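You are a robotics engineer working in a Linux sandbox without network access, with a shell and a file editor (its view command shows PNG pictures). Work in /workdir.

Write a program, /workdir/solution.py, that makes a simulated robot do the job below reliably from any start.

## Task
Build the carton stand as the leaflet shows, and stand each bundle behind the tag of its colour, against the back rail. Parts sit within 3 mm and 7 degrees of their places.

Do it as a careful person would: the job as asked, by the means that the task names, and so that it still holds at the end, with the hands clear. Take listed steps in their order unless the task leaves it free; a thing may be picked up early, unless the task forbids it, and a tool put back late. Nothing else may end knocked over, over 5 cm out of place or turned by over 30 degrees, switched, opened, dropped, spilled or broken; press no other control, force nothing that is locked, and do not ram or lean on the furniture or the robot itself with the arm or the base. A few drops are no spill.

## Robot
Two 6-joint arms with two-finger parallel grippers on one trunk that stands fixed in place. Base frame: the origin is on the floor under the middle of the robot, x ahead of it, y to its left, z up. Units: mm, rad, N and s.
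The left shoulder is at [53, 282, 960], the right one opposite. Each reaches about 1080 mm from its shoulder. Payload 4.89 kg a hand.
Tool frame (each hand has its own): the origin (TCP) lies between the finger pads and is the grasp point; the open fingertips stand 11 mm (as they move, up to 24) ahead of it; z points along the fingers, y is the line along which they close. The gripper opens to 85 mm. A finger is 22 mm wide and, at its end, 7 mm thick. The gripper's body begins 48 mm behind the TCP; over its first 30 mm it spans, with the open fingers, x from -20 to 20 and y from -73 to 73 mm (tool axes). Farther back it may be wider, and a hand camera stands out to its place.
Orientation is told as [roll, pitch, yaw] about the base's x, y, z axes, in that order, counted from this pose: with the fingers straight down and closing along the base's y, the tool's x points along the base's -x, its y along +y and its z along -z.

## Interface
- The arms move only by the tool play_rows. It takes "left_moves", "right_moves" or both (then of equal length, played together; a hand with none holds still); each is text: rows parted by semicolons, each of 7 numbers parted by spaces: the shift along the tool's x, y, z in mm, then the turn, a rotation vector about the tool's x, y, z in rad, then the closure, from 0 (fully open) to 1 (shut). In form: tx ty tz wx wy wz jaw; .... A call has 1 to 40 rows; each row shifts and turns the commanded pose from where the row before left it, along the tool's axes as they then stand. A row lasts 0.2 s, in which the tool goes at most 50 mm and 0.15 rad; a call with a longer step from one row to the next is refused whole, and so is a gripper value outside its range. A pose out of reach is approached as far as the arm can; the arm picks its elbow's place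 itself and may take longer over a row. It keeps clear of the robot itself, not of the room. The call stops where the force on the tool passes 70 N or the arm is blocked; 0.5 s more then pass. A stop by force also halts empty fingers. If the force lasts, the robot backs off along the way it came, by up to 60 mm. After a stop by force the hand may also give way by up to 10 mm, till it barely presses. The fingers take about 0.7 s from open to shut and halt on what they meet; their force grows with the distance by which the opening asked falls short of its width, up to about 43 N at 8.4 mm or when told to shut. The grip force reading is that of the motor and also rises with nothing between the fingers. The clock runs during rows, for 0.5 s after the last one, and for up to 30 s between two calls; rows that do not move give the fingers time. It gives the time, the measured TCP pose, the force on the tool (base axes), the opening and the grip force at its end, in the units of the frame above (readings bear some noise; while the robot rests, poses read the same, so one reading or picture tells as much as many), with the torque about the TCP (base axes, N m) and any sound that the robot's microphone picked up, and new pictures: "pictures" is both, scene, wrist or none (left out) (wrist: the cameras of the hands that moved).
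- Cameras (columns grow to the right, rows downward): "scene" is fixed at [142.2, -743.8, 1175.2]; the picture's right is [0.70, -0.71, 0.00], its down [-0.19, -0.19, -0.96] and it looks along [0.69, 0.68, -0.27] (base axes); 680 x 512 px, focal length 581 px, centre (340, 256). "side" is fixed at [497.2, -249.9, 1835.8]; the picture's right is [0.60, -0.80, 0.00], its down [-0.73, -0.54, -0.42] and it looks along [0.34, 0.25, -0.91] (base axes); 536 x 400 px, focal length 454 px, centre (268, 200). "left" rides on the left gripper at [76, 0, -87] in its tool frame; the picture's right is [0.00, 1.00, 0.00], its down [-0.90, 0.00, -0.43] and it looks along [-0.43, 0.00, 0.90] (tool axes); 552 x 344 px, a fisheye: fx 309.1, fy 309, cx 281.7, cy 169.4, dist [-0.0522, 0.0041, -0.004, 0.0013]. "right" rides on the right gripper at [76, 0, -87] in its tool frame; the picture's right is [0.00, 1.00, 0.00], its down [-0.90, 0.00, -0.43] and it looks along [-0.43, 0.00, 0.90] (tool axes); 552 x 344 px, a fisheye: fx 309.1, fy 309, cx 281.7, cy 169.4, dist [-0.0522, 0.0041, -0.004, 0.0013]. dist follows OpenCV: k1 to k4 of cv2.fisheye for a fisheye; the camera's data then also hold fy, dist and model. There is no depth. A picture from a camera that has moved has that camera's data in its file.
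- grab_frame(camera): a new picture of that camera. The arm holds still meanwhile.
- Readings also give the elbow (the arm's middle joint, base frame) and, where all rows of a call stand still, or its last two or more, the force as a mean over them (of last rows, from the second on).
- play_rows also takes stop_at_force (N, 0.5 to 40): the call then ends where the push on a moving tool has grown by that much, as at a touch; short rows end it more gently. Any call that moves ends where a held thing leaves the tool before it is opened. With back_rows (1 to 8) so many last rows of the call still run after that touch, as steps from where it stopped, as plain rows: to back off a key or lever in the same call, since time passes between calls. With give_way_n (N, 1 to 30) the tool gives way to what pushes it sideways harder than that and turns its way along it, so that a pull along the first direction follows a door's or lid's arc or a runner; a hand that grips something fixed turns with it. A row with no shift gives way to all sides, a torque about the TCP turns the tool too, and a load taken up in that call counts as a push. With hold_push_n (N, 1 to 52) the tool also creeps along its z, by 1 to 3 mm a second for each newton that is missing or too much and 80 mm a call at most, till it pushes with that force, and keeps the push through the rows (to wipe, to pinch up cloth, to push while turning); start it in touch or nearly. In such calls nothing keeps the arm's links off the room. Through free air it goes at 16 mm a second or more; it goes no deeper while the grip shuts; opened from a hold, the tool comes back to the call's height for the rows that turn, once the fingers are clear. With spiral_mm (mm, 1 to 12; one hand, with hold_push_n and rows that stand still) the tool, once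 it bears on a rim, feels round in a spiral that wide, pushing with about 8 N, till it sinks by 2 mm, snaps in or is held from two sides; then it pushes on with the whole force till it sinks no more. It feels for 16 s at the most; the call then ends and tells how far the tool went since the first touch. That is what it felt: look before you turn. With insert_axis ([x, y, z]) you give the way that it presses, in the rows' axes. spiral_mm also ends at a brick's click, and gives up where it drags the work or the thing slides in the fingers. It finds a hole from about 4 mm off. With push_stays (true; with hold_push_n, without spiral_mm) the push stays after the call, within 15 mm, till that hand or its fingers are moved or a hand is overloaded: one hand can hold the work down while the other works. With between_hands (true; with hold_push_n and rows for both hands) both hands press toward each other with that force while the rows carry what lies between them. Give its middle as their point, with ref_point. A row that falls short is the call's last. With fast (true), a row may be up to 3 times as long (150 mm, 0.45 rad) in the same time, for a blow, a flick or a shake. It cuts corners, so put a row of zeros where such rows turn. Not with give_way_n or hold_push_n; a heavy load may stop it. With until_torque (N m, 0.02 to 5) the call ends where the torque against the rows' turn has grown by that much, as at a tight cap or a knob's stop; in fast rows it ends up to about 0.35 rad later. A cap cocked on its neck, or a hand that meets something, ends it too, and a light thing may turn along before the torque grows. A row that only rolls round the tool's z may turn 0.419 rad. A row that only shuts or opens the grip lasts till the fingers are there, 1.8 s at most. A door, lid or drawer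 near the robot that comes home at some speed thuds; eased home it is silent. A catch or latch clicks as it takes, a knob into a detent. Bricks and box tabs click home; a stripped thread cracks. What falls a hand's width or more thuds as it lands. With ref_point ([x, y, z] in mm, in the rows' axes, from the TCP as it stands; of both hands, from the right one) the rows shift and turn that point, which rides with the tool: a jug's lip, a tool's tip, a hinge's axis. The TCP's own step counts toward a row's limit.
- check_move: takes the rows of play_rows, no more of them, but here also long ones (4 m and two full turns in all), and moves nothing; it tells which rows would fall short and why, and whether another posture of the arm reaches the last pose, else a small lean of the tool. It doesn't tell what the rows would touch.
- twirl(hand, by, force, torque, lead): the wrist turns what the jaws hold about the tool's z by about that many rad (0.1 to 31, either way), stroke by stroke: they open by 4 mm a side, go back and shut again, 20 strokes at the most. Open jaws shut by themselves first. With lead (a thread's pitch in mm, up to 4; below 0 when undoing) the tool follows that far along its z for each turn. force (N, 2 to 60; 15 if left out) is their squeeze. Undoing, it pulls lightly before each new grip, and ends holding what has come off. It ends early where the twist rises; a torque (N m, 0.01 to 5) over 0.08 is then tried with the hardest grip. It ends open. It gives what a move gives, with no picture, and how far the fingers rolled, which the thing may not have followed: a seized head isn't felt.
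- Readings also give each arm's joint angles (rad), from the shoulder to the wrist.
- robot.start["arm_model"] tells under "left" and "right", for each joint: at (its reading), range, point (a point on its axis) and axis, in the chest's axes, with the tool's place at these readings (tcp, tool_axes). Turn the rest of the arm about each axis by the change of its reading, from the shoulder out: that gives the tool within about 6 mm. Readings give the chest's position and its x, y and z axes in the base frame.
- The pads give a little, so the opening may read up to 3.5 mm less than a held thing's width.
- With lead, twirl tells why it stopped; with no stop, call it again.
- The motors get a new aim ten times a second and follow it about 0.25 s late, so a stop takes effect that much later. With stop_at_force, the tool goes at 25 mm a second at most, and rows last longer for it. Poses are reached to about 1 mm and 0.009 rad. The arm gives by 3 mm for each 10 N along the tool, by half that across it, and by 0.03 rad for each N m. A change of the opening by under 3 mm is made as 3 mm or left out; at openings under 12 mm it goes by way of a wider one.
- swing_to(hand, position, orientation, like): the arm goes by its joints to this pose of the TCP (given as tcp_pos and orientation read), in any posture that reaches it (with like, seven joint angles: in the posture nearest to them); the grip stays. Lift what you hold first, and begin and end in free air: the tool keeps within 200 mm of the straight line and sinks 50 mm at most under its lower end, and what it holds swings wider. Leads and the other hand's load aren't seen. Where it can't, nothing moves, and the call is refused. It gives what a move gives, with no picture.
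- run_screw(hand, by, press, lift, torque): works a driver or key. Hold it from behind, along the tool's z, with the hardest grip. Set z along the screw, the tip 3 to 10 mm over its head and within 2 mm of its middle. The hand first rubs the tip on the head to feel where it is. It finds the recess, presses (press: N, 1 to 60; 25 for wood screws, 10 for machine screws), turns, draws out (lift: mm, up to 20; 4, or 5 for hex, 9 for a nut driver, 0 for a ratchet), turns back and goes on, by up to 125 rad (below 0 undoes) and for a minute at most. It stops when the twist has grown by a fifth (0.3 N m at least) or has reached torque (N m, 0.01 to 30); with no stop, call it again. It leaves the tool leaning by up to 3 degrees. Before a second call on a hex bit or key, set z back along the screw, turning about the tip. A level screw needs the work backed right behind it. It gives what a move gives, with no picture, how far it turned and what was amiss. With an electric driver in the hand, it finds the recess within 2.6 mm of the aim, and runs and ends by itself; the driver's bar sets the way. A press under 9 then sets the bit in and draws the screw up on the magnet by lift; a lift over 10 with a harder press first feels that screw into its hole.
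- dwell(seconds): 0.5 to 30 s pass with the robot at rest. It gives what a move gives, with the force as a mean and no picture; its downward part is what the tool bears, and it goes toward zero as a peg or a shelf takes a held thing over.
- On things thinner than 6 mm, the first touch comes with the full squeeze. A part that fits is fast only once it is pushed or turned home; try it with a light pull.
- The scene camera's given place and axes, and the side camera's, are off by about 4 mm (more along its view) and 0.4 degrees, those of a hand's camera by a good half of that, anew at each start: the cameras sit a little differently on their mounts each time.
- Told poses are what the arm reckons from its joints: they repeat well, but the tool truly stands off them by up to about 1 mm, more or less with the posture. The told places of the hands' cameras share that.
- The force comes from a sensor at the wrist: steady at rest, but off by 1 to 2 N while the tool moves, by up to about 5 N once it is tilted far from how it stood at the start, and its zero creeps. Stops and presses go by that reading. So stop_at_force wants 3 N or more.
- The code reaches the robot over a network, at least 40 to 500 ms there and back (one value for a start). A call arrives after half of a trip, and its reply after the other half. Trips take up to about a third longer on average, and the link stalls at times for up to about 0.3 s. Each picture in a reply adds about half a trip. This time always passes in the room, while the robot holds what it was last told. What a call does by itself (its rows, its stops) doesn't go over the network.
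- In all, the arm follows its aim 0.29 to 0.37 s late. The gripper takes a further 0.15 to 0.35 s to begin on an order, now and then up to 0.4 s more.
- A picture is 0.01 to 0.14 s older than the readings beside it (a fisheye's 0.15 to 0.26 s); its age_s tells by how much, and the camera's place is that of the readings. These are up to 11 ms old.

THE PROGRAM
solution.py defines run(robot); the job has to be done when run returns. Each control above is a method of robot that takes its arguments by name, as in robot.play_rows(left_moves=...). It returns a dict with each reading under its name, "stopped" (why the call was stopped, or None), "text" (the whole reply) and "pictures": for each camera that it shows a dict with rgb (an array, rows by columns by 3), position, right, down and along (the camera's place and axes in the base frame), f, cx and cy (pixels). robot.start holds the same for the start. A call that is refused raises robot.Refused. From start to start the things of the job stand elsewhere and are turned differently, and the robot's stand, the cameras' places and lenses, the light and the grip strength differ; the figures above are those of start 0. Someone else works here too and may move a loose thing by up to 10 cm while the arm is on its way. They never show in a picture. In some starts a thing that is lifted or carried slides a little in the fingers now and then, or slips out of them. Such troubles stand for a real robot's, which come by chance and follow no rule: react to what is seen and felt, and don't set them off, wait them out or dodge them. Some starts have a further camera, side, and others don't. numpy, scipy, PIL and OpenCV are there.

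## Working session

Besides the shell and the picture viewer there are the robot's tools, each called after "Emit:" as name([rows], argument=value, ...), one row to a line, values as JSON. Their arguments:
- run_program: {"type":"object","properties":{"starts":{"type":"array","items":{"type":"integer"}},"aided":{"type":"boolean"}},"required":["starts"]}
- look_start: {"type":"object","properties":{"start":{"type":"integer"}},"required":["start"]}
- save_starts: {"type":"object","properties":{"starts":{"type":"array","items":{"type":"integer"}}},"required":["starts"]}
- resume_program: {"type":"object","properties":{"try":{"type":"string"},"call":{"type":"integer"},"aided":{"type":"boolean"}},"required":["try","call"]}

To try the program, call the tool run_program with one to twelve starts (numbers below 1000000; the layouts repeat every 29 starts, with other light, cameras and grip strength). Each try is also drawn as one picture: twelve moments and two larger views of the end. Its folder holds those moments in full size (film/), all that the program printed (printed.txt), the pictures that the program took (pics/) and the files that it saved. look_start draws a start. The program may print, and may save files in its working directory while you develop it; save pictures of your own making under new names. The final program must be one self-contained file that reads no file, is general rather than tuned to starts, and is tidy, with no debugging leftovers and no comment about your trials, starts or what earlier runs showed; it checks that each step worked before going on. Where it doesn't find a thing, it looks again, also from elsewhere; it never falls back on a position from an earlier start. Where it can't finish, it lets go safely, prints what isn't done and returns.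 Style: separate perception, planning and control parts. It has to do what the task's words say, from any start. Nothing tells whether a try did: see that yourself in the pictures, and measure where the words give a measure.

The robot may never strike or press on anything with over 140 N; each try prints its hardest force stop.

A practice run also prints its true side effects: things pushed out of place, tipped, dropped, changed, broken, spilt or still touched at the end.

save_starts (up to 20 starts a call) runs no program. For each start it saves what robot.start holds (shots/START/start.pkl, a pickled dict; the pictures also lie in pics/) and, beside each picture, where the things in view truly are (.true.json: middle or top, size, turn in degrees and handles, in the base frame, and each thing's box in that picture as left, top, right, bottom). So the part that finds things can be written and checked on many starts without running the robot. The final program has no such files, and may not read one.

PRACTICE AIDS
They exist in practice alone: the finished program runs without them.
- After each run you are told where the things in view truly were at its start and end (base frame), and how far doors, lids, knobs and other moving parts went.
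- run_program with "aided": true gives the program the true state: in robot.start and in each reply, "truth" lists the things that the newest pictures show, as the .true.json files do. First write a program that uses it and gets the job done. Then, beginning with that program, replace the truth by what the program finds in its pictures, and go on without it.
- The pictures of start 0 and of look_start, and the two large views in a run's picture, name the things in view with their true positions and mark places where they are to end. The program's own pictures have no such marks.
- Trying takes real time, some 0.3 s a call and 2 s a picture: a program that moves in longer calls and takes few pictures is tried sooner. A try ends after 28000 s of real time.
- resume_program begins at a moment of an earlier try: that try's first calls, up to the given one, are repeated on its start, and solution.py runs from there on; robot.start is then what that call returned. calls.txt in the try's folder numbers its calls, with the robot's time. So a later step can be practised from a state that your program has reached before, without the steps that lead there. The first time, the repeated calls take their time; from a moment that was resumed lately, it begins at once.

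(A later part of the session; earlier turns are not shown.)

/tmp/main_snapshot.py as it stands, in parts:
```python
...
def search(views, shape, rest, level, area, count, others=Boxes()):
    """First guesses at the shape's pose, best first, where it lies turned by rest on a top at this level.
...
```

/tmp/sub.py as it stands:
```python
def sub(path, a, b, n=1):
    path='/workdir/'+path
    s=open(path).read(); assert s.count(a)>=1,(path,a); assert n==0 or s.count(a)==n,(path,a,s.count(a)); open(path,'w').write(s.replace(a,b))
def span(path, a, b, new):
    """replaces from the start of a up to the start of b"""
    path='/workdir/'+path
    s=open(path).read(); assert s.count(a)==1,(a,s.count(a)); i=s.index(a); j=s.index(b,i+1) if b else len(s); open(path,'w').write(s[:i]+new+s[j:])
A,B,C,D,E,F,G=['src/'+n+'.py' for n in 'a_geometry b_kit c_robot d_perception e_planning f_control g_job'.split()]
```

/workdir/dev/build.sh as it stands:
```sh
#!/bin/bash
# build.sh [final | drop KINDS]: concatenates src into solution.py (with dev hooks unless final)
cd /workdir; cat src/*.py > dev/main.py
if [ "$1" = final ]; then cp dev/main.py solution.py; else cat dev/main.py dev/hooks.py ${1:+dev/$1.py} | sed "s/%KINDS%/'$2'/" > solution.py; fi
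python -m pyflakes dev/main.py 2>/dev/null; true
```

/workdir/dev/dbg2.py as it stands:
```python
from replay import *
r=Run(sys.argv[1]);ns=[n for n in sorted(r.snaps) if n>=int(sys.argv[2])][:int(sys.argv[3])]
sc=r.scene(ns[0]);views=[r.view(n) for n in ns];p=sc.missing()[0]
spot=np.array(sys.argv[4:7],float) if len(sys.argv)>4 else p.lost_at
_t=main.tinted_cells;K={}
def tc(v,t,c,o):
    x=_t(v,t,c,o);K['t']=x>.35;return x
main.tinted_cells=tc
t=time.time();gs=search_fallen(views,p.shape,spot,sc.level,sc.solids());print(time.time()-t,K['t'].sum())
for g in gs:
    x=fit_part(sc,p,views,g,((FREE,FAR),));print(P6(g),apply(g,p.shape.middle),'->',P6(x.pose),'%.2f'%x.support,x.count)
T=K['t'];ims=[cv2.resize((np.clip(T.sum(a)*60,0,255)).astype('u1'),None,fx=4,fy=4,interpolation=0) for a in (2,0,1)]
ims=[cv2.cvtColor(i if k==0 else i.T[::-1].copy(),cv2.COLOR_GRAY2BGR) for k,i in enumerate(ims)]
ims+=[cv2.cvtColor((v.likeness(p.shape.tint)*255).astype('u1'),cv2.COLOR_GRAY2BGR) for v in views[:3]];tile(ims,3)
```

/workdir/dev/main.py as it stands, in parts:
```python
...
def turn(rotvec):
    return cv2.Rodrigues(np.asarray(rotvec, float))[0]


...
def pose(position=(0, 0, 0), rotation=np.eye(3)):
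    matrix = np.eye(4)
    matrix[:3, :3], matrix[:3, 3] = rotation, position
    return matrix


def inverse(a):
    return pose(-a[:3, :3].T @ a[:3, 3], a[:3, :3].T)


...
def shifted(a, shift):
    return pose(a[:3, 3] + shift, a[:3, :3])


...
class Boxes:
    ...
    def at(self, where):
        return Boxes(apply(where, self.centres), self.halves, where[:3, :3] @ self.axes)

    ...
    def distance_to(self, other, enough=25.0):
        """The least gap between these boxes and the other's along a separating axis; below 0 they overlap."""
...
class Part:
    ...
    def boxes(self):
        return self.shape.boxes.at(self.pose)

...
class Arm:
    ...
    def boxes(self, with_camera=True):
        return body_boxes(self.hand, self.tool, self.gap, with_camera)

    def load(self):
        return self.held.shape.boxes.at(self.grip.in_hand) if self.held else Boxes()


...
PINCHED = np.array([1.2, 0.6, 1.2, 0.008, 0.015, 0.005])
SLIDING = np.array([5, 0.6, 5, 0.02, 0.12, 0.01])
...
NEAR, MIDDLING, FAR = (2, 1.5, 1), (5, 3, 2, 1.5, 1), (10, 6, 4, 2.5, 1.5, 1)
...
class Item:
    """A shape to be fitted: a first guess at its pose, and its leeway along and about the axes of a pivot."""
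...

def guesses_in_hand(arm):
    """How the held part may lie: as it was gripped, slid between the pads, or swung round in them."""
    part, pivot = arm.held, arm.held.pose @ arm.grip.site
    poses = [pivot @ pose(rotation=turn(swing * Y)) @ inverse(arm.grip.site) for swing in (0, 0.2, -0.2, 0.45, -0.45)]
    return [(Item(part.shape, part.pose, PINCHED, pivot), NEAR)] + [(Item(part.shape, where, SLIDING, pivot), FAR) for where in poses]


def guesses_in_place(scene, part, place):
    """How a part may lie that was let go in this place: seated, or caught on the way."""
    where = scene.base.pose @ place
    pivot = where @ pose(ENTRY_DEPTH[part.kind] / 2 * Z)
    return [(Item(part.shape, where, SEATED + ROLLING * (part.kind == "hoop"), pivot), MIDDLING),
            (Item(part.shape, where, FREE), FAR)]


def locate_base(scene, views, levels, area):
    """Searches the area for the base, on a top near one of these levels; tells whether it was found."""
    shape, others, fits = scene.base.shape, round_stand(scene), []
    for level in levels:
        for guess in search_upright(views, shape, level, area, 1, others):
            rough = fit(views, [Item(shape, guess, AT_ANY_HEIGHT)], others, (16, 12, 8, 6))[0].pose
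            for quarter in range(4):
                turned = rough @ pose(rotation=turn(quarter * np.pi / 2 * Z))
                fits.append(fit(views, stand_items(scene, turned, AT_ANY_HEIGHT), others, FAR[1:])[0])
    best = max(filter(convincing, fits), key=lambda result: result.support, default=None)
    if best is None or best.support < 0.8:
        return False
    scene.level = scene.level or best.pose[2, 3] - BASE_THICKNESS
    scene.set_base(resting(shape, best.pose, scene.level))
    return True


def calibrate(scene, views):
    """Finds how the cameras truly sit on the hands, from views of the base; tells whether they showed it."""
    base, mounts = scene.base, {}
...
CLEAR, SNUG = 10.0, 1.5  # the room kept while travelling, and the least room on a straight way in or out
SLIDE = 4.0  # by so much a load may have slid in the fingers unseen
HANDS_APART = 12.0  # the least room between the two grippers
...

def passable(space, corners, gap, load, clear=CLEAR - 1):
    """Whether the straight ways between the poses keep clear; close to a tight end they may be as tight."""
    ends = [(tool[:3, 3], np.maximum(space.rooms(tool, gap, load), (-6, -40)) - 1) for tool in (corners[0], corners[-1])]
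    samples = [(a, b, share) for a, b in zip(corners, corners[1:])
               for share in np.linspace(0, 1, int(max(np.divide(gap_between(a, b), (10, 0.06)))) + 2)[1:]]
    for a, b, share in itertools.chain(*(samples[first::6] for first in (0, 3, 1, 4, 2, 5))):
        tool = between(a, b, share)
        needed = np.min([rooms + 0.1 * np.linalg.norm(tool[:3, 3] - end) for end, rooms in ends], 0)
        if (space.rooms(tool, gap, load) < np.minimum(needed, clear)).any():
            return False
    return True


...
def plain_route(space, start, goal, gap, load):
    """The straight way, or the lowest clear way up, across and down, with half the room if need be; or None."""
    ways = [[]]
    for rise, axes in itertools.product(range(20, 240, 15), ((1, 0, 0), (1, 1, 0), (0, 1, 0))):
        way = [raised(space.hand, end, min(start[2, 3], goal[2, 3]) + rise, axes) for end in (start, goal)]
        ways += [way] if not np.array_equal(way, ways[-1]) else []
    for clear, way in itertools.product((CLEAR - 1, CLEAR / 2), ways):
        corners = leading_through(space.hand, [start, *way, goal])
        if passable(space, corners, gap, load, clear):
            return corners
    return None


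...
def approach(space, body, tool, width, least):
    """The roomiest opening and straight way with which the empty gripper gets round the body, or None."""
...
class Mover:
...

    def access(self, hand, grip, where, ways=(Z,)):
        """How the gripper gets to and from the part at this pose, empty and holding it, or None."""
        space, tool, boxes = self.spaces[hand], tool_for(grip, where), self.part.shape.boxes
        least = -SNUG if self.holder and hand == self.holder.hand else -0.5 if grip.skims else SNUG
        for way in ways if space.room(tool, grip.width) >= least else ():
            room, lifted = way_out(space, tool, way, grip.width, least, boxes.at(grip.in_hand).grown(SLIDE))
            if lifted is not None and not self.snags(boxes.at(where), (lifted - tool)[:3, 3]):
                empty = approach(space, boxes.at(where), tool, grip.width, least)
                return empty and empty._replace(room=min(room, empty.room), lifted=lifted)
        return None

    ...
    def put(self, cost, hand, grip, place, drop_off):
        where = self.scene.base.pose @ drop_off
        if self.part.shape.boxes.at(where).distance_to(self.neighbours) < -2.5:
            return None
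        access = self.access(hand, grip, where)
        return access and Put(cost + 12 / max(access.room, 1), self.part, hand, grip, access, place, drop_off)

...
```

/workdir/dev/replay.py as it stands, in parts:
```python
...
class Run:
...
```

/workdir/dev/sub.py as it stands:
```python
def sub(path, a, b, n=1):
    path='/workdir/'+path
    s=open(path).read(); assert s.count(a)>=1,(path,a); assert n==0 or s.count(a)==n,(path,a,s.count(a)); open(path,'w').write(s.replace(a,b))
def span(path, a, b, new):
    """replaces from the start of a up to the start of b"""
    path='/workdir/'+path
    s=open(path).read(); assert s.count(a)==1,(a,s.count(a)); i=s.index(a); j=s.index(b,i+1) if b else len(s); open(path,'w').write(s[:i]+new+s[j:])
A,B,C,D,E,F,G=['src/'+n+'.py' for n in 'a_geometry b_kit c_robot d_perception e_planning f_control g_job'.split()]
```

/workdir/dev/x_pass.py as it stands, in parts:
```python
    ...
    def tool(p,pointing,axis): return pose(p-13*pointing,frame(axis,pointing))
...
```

View /workdir/dev/a.png

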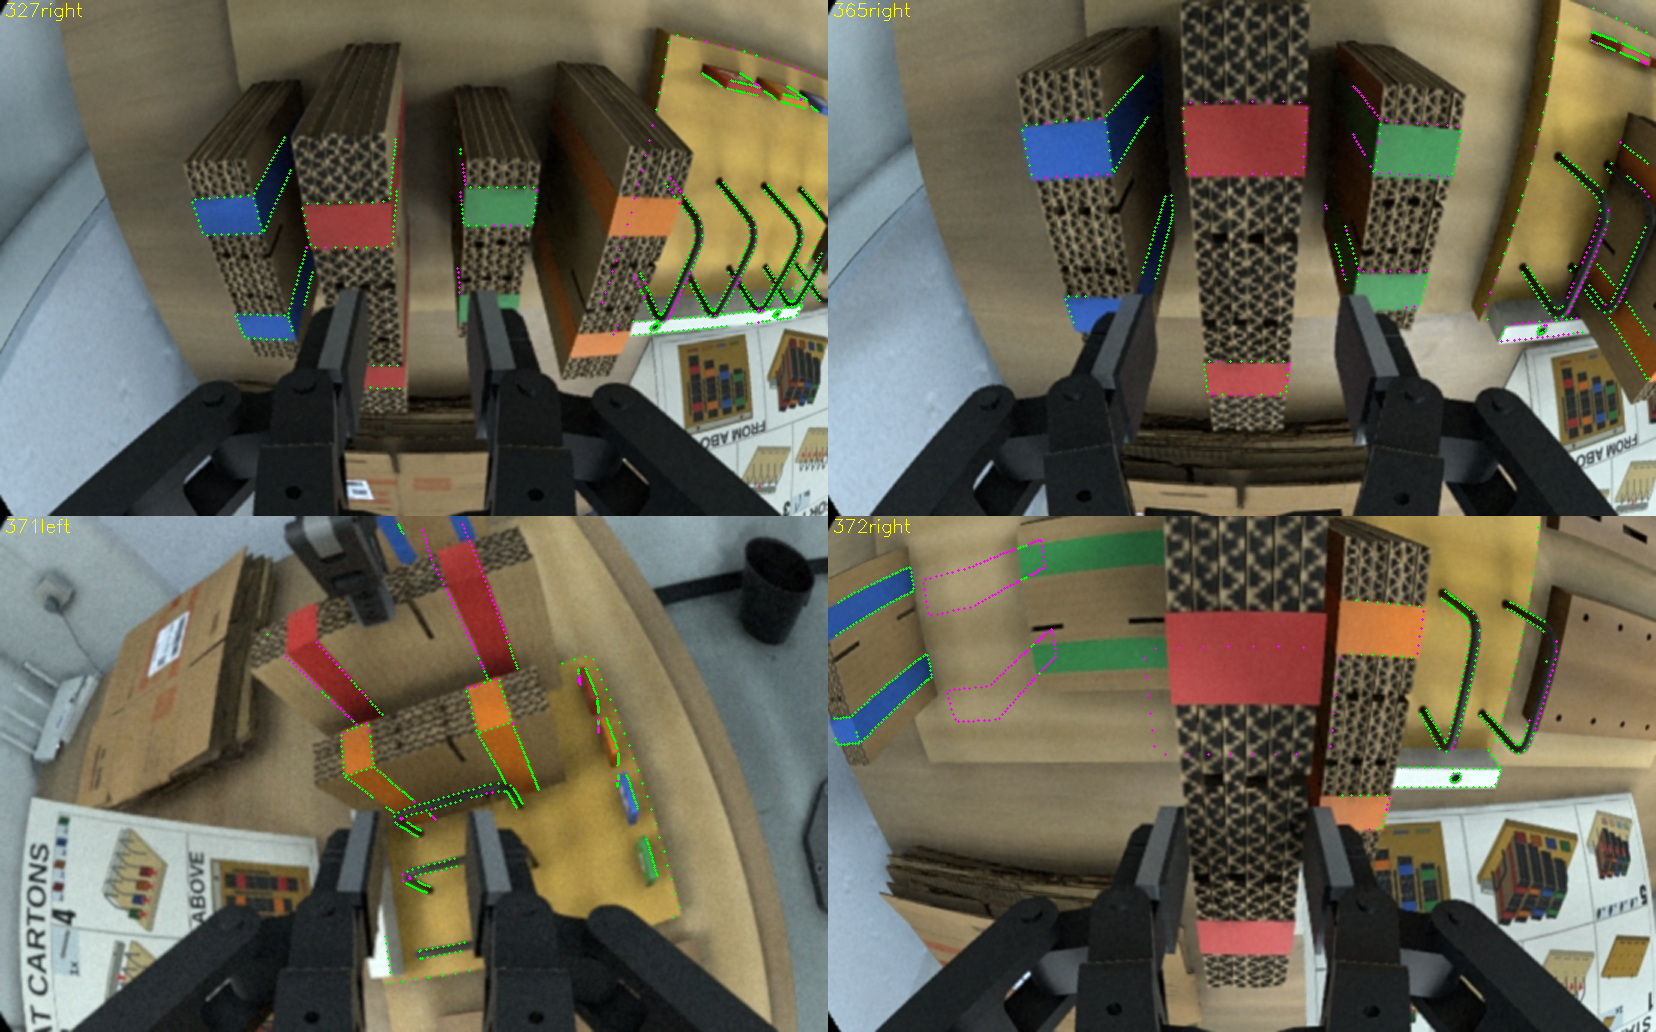

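```bash
cd /workdir/dev; python - <<'EOF'
from replay import *
import re,os
for d in sorted(glob.glob('/workdir/runs/01[3-8]_start*')):
    if not os.path.exists(d+'/snaps.pkl'): continue
    try: S=pickle.load(open(d+'/snaps.pkl','rb'))
    except Exception: continue
    out=[];last=None
    for line in open(d+'/log.txt'):
        m=re.search(r'fit (hoop|rail|tag|bundle) (\w+) \[(\d+), (\d+)\] sup ([\d.]+) n (\d+) moved \[(.*?)\]',line)
        if m and float(m.group(5))>.8 and 'held' in S[int(m.group(4))] and S[int(m.group(4))]['held']:
            v=np.array(m.group(7).split(),float)
            if np.linalg.norm(v[:3])>2.5 or np.linalg.norm(v[3:])>2.5: out.append('%s@%s %.1fmm %.1fdeg'%(m.group(1),m.group(4),np.linalg.norm(v[:3]),np.linalg.norm(v[3:])))
    if out: print(d[-11:],out)
EOF
grep -h -o "stopped in row [0-9]* ([a-z]* hand): [a-z ]*" ../runs/01[3-8]*/log.txt | sed 's/.*: //' | sort | uniq -c;  grep  "left the tool" ../runs/01[3-8]*/log.txt | grep -v LOST | cut -c1-200
```

```text
/014_start3 ['tag@164 9.0mm 10.2deg', 'tag@164 6.8mm 11.2deg', 'tag@164 17.6mm 21.6deg', 'bundle@215 20.5mm 11.5deg', 'bundle@215 23.0mm 11.4deg', 'bundle@215 49.9mm 25.7deg', 'bundle@250 17.2mm 11.6deg', 'bundle@250 17.5mm 11.4deg']
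/014_start4 ['tag@168 0.2mm 4.3deg', 'tag@168 7.6mm 6.3deg', 'tag@168 7.4mm 14.4deg', 'tag@168 17.2mm 19.6deg']
/014_start6 ['tag@165 3.8mm 0.4deg']
/014_start7 ['tag@185 7.3mm 1.1deg']
015_start11 ['hoop@133 6.2mm 0.4deg', 'tag@169 7.5mm 9.9deg', 'tag@169 8.0mm 11.0deg', 'tag@169 17.2mm 23.0deg', 'tag@202 7.8mm 12.9deg', 'tag@202 7.9mm 8.8deg', 'tag@202 17.6mm 22.3deg', 'bundle@236 6.2mm 0.2deg']
015_start12 ['rail@135 4.5mm 11.6deg']
015_start13 ['hoop@57 5.2mm 3.3deg', 'hoop@78 5.8mm 3.6deg', 'hoop@99 24.3mm 19.0deg', 'hoop@99 5.6mm 3.6deg', 'hoop@103 3.3mm 1.0deg', 'hoop@148 4.7mm 2.6deg', 'hoop@170 7.3mm 3.8deg', 'hoop@192 19.4mm 13.6deg', 'hoop@196 6.8mm 1.6deg', 'hoop@196 16.1mm 12.7deg', 'hoop@196 17.7mm 9.4deg', 'hoop@196 28.1mm 18.4deg', 'hoop@196 24.2mm 16.1deg', 'hoop@199 13.9mm 10.9deg', 'hoop@204 2.7mm 1.4deg', 'hoop@223 19.7mm 13.6deg', 'hoop@227 4.0mm 0.9deg', 'hoop@227 13.6mm 11.6deg', 'hoop@227 26.5mm 18.1deg', 'hoop@227 24.0mm 16.2deg', 'hoop@259 7.8mm 1.3deg', 'hoop@259 8.7mm 10.8deg', 'hoop@259 23.4mm 12.0deg', 'hoop@259 28.0mm 18.2deg', 'hoop@297 12.7mm 4.5deg']
015_start14 ['rail@133 20.2mm 10.7deg', 'tag@200 8.8mm 11.4deg', 'tag@200 7.1mm 10.6deg']
/015_start8 ['rail@134 5.1mm 11.3deg', 'rail@134 5.2mm 11.8deg']
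/015_start9 ['hoop@79 16.5mm 11.3deg']
016_start13 ['hoop@111 16.0mm 11.4deg', 'hoop@129 17.2mm 11.9deg', 'hoop@129 16.1mm 11.0deg', 'tag@227 5.8mm 2.4deg', 'bundle@372 3.7mm 2.1deg']
/016_start8 ['bundle@271 9.0mm 2.1deg']
017_start17 ['tag@207 2.9mm 1.0deg', 'tag@207 9.6mm 11.8deg', 'tag@207 6.6mm 10.1deg', 'tag@207 19.0mm 25.5deg']
017_start18 ['hoop@76 4.2mm 1.6deg', 'hoop@160 10.5mm 11.6deg']
017_start19 ['hoop@96 4.6mm 0.6deg']
018_start20 ['hoop@76 2.6mm 0.4deg']
018_start21 ['tag@285 3.3mm 1.0deg', 'bundle@336 24.9mm 11.7deg', 'bundle@336 24.0mm 11.2deg', 'bundle@336 54.2mm 25.5deg']
018_start22 ['hoop@64 5.2mm 1.0deg', 'hoop@147 13.4mm 3.6deg', 'tag@292 2.5mm 0.5deg', 'bundle@355 3.3mm 0.1deg', 'bundle@407 10.9mm 2.4deg']
018_start24 ['hoop@142 16.1mm 10.6deg', 'bundle@366 18.7mm 11.3deg', 'bundle@366 19.9mm 11.5deg', 'bundle@366 43.5mm 25.9deg', 'bundle@400 19.9mm 11.4deg', 'bundle@400 18.7mm 11.4deg', 'bundle@400 43.2mm 25.5deg', 'bundle@400 42.6mm 25.7deg']
018_start25 ['tag@269 15.0mm 1.9deg', 'tag@269 18.9mm 13.1deg', 'tag@269 16.4mm 9.1deg', 'tag@307 3.6mm 0.8deg']
      5 it sank and bears again
     86 the force on the tool changed by as much as was asked
     11 the held thing left the tool
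```

```bash
cd /workdir/dev; cat > /tmp/p.py <<'EOF'
from sub import *
sub(E,"SLIDE = 4.0  # by so much a load may have slid in the fingers unseen","SLIDE, SAG = 4.0, 22.0  # by so much a load may have slid in the fingers unseen: to any side, and farther down")
sub(E,'''def passable(space, corners, gap, load, clear=CLEAR - 1):
    """Whether the straight ways between the poses keep clear; close to a tight end they may be as tight."""''',
'''def passable(space, corners, gap, load, clear=CLEAR - 1, sag=0.0):
    """Whether the straight ways between the poses keep clear, also if the load sags; close to an end they may be as tight."""''')
sub(E,'''            return False
    return True


def leading_through''','''            return False
        lowered = min(sag, *(np.linalg.norm(tool[:2, 3] - end[:2]) for end, _ in ends))
        if lowered > CLEAR / 2 and load.at(shifted(tool, -lowered * Z)).distance_to(space.solids) < 0:
            return False
    return True


def leading_through''')
sub(E,"or the lowest clear way up, across and down, with half the room if need be; or None.","or the lowest clear way up, across and down, with less room if need be; or None.")
sub(E,"""    for clear, way in itertools.product((CLEAR - 1, CLEAR / 2), ways):""","""    rooms = [(CLEAR - 1, sag) for sag in ((SAG, SAG * 2 / 3, 0) if len(load.centres) else (0,))] + [(CLEAR / 2, 0)]
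    for room, way in itertools.product(rooms, ways):""")
sub(E,"if passable(space, corners, gap, load, clear):","if passable(space, corners, gap, load, *room):")
span(D,"def guesses_in_hand(arm):","def guesses_in_place",'''def guesses_in_hand(arm):
    """How the held part may lie: as it was gripped, slid down between the pads, or swung round in them."""
    part, pivot = arm.held, arm.held.pose @ arm.grip.site
    down = pivot[2, 1] * pivot[:3, 1] - Z
    poses = [shifted(part.pose, slide * down) for slide in (0, 8, 16, 25)]
    poses += [pivot @ pose(rotation=turn(swing * Y)) @ inverse(arm.grip.site) for swing in (0.2, -0.2, 0.45, -0.45)]
    return [(Item(part.shape, part.pose, PINCHED, pivot), NEAR)] + [(Item(part.shape, where, SLIDING, pivot), FAR) for where in poses]


''')
EOF
PYTHONPATH=. python /tmp/p.py && ./build.sh; awk -F'[][ ]+' '$2>=357 && $2<=425' ../runs/018_start24/log.txt | grep -v "PART.*\(hoop\|tag\|rail\|base\)" | grep -v "fit " | cut -c1-190 | grep -v "play.* 3  at" | head -70
```

```text
[357   810s]    play right 17  at [ 861.3 -345.5  916.9] err [ 0.8   0.04 -0.47  0.29 -0.22 -0.06] F [0.1 0.7 0.2] gap 29.2 0.1  
[360   815s]    play right 12 {'stop_at_force': 6} at [ 861.2 -345.3  866.2] err [ 0.29  0.18 -1.17  0.11  0.    0.07] F [-0.2  0.2  0.1] gap 52.1 0.1  
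[362   819s]    play right 6 {'stop_at_force': 15} at [ 861.6 -344.9  886.5] err [ 0.69  0.58 -0.87  0.11  0.    0.07] F [-0.2 -0.1 -1.2] gap 33.6 15.9  
[362   819s] PUT  blue bundle   right cost  1.3 site [ 0.  0. 97.] w34 tilt  0 roll    5 str 736 room 9.0 open 52 lean 0 cpu 4.9
[363   826s]    play right 9  at [ 857.5 -184.9  887. ] err [-0.04  0.32 -0.37  0.11  0.    0.07] F [ 0.  -0.6 -1.1] gap 33.6 16.1  
[364   831s]    play left 16  at [715.3 -67.6 950.5] err [ 0.18 -0.13  0.26 -0.06 -0.09  0.12] F [1.3 0.6 1.8] gap 23.9 0.1  
[367   835s]    play right 7 {'stop_at_force': 5} at [ 854.5 -184.2  868.2] err [ 0.25  0.51  0.06  0.02  0.03 -0.14] F [-0.2  0.2 -0.6] gap 33.6 16.0  
[368   837s]    play right 6 {'stop_at_force': 4} at [ 859.  -184.3  867.9] err [ 0.26  0.23 -0.24  0.02  0.03 -0.14] F [-0.7  0.5 -1. ] gap 33.6 15.6  
[369   839s]    play right 5 {'stop_at_force': 5} at [ 858.9 -183.9  866.3] err [ 0.16  0.63  1.66 -0.09  0.03 -0.14] F [-0.1  0.   0.6] gap 33.6 15.8 stopped in row 5 (right hand): the forc
[371   844s]    play right 8  at [ 858.6 -184.   916.1] err [-0.3 -0.1 -0.2  0.   0.   0. ] F [-0.2  0.2 -0.4] gap 52.1 0.0  
[373   844s] NOT SEATED blue bundle [ 858.26 -184.54  758.23   -0.      0.      2.25]
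[373   844s] PICK blue bundle   right cost  1.4 site [ 0.  0. 97.] w34 tilt 10 roll    5 str 692 room 9.0 open 52 at [ 856. -185.  867.] cpu 7.9
[374   854s]    play right 5  at [ 847.5 -185.2  916.4] err [ 0.02 -0.24 -0.03  0.   -0.08  0.04] F [0.6 0.1 0.1] gap 52.1 0.0  
[377   859s]    play right 12 {'stop_at_force': 6} at [ 856.6 -184.8  866.8] err [ 0.12 -0.45 -0.39  0.   -0.08  0.06] F [-0.9  0.3  0.2] gap 52.1 0.0  
[379   863s]    play right 5 {'stop_at_force': 15} at [ 857.  -184.6  887.3] err [ 0.52 -0.25  0.11  0.   -0.08  0.06] F [-0.4 -0.1 -1.1] gap 33.6 15.9  
[379   863s] PUT  blue bundle   right cost  1.3 site [ 0.  0. 97.] w34 tilt 10 roll    5 str 691 room 9.0 open 52 lean 0 cpu 5.1
[380   870s]    play right 2  at [ 855.6 -185.4  886.8] err [ 0.16 -0.1  -0.39  0.   -0.08  0.06] F [-0.3  0.4 -0.8] gap 33.6 16.3  
[381   871s]    play left 2  at [715.3 -67.3 950.7] err [-0.15  0.74  0.47 -0.02 -0.09  0.1 ] F [1.5 0.5 1.6] gap 23.9 0.2  
[384   874s]    play right 7 {'stop_at_force': 5} at [ 852.  -185.   868.4] err [ 0.32  0.07 -0.26  0.11 -0.1  -0.05] F [-0.1  0.3  0. ] gap 33.6 16.0  
[385   876s]    play right 6 {'stop_at_force': 4} at [ 856.6 -185.2  868.3] err [ 0.42 -0.31 -0.36  0.11 -0.1  -0.05] F [-0.1 -0.2 -0.5] gap 33.6 16.0  
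[386   878s]    play right 5 {'stop_at_force': 5} at [ 856.5 -185.   866.9] err [ 0.32 -0.11  1.74  0.   -0.22 -0.07] F [-1.   0.2  1. ] gap 33.6 16.2 stopped in row 5 (right hand): the forc
[388   882s]    play right 8  at [ 847.6 -185.4  916.5] err [-0.22 -0.06  0.36 -0.    0.11  0.  ] F [ 0.3  0.6 -0.4] gap 52.1 0.0  
[390   882s] NOT SEATED blue bundle [ 857.87 -184.84  758.23    0.     -0.      2.17]
[390   882s] PICK blue bundle   right cost  1.5 site [ 0.  0. 97.] w34 tilt 10 roll    5 str 783 room 9.0 open 52 at [ 860. -185.  867.] cpu 8.7
[391   894s]    play right 6  at [ 868.7 -184.5  916.2] err [ 0.04 -0.07 -0.23 -0.12  0.08  0.14] F [ 0.4  0.  -0.1] gap 52.1 0.0  
[394   899s]    play right 12 {'stop_at_force': 6} at [ 861.1 -183.7  867.7] err [ 0.5   0.92  0.51 -0.12  0.08  0.06] F [0.2 0.7 0.5] gap 52.1 0.0  
[396   904s]    play right 5 {'stop_at_force': 15} at [ 860.2 -184.2  887. ] err [-0.4   0.42 -0.19 -0.11  0.02  0.  ] F [ 0.5 -0.5 -2.1] gap 33.6 13.4  
[396   904s] PUT  blue bundle   right cost  1.3 site [ 0.  0. 97.] w34 tilt 10 roll    5 str 783 room 9.0 open 52 lean 0 cpu 5.2
[397   910s]    play right 2  at [ 859.5 -185.   886.5] err [-0.15  0.14 -0.69 -0.11  0.02  0.  ] F [ 0.2 -0.4 -1.8] gap 33.6 13.7  
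[398   912s]    play left 2  at [715.3 -67.3 950.7] err [ 0.32  0.67  0.78 -0.02 -0.09  0.1 ] F [1.8 0.5 1.7] gap 23.9 0.0  
[401   916s]    play right 7 {'stop_at_force': 5} at [ 855.6 -184.5  869.5] err [-0.01  0.58  0.35 -0.17 -0.06 -0.07] F [-0.1  0.3 -1.2] gap 33.6 13.7  
[402   918s]    play right 6 {'stop_at_force': 4} at [ 859.9 -184.9  869.9] err [-0.21 -0.01  0.75 -0.17 -0.06 -0.07] F [-0.1  0.  -1.4] gap 33.6 13.3  
[403   920s]    play right 5 {'stop_at_force': 5} at [ 860.1 -184.7  867.8] err [-0.01  0.19  2.15 -0.17 -0.06 -0.07] F [-0.6  0.2  0.3] gap 33.6 13.9 stopped in row 5 (right hand): the forc
[405   925s]    play right 8  at [ 868.7 -184.   916.4] err [-0.08  0.36 -0.64  0.    0.    0.  ] F [-0.1  0.5 -0.6] gap 52.5 0.2  
[407   925s] NOT SEATED blue bundle [ 858.23 -185.2   758.23    0.     -0.      2.24]
[407   925s] PICK blue bundle   right cost  3.8 site [-26.   0.  97.] w34 tilt 50 roll    4 str 542 room 8.8 open 52 at [ 823. -187.  863.] cpu 6.3
[408   936s]    play left 18  at [ 439.4  420.3 1037.9] err [-0.6   0.3  -0.33 -0.   -0.23 -0.  ] F [ 0.  -0.7 -0.4] gap 23.9 0.0  
[409   940s]    play right 12  at [ 776.9 -187.7  902. ] err [-0.13  0.68  0.4   0.08 -0.13  0.02] F [-0.7  2.1  0.3] gap 52.5 0.1  
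[412   945s]    play right 14 {'stop_at_force': 6} at [ 823.2 -186.4  863. ] err [ 0.22  0.16 -0.03  0.07 -0.02  0.05] F [-1.4  1.6  0.7] gap 52.5 0.1  
[414   949s]    play right 5 {'stop_at_force': 15} at [ 823.3 -186.6  882.5] err [ 0.32 -0.04 -0.53  0.07 -0.02  0.05] F [-0.9  2.  -1. ] gap 33.6 16.2  
[414   949s] PASS blue bundle   left  cost  8.3 site [26.  0. 97.] w34 tilt 20 roll   77 str 636 room 7.4 open 52 at [716.  62. 953.] cpu 4.4
[415   961s]    play right 31  at [716.3   8.6 978.6] err [ 0.32  0.34 -0.41  0.23  0.11  0.05] F [ 0.  -0.4 -1.6] gap 33.6 16.5  
[416   965s]    play left 17  at [ 715.4   78.8 1000. ] err [-0.58  0.1   0.   -0.17 -0.11 -0.09] F [ 0.1  0.9 -0.3] gap 23.9 0.0  
[420   971s]    play left 12 {'stop_at_force': 6} at [715.8  62.1 954. ] err [-0.19 -0.23  0.78 -0.31  0.12 -0.19] F [0.5 0.8 0.6] gap 52.1 0.0  
[423   978s]    play right 9  at [ 716.3  -12.  1034.9] err [ 0.19  0.12 -0.33  0.14  0.06  0.03] F [-0.1  0.2 -0.9] gap 52.5 0.0  
[423   978s] PUT  blue bundle   left  cost 10.8 site [26.  0. 97.] w34 tilt 10 roll  162 str 793 room 1.5 open 39 lean 0 cpu 0.0
[424   983s]    play right 17  at [ 439.4 -419.3 1039.3] err [-0.6   0.7   1.07 -0.11  0.11 -0.17] F [ 0.8  0.8 -0.2] gap 52.5 0.1  
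[425   989s]    play left 26  at [909.5  55.5 969.5] err [-0.22  0.03  0.31 -0.11 -0.09  0.11] F [-0.1 -0.3 -0.2] gap 34.0 13.2  
```

```bash
cd /workdir/dev; cat > /tmp/p.py <<'EOF'
from sub import *
sub(E,'''    def access(self, hand, grip, where, ways=(Z,)):
        """How the gripper gets to and from the part at this pose, empty and holding it, or None."""''','''    def access(self, hand, grip, where, ways=(Z,), leaving=False):
        """How the gripper gets to and from the part at this pose, empty and holding it, or None.

        Empty fingers that are only leaving may brush what stands beside them.
        """''')
sub(E,"empty = approach(space, boxes.at(where), tool, grip.width, least)","empty = approach(space, boxes.at(where), tool, grip.width, min(least, 0) if leaving else least)")
sub(E,"        access = self.access(hand, grip, where)\n","        access = self.access(hand, grip, where, leaving=True)\n")
EOF
PYTHONPATH=. python /tmp/p.py && ./build.sh; export OMP_NUM_THREADS=1; python dbg2.py 018_start20 344 10;  python replay.py 018_start20 $(python -c "
from replay import *
print(*[n for n in sorted(Run('018_start20').snaps) if n>344][:6])")
```

```text
0.9229741096496582 0
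```

View /workdir/dev/a.png

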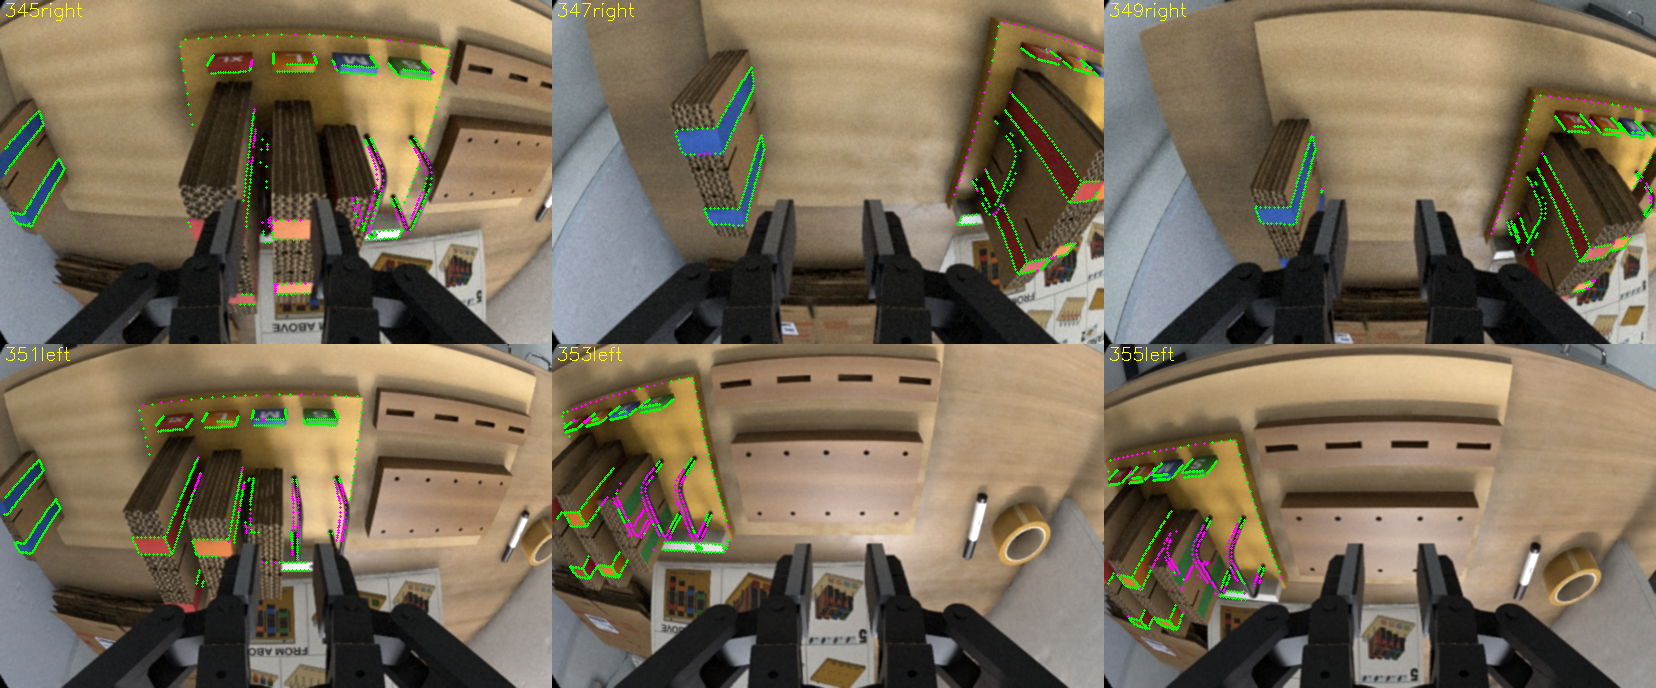

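```bash
cd /workdir; ls; ls src dev; wc -l src/*.py; cat dev/build.sh
```

```text
dev
old
pics
runs
shots
solution.py
src
start0
dev:
a.png
b.png
b1.txt
b2.txt
bench.py
build.sh
cam0.py
d1.txt
dbg1.py
dbg2.py
dbg3.py
drop.py
dry.py
f0.txt
f1.txt
f2.txt
fake.py
fallen.py
falls.py
fitshow.py
hooks.py
kin0.py
lib0.py
m0.pkl
main.py
replay.py
sheet.py
sil.py
stock.py
sub.py
t1.py
t2.py
t3.py
t4.py
truths.py
util.py
x_pass.py

src:
a_geometry.py
b_kit.py
c_robot.py
d_perception.py
e_planning.py
f_control.py
g_job.py
   159 src/a_geometry.py
   183 src/b_kit.py
   166 src/c_robot.py
   631 src/d_perception.py
   508 src/e_planning.py
   108 src/f_control.py
   318 src/g_job.py
  2073 total
#!/bin/bash
# build.sh [final | drop KINDS]: concatenates src into solution.py (with dev hooks unless final)
cd /workdir; cat src/*.py > dev/main.py
if [ "$1" = final ]; then cp dev/main.py solution.py; else cat dev/main.py dev/hooks.py ${1:+dev/$1.py} | sed "s/%KINDS%/'$2'/" > solution.py; fi
python -m pyflakes dev/main.py 2>/dev/null; true
```

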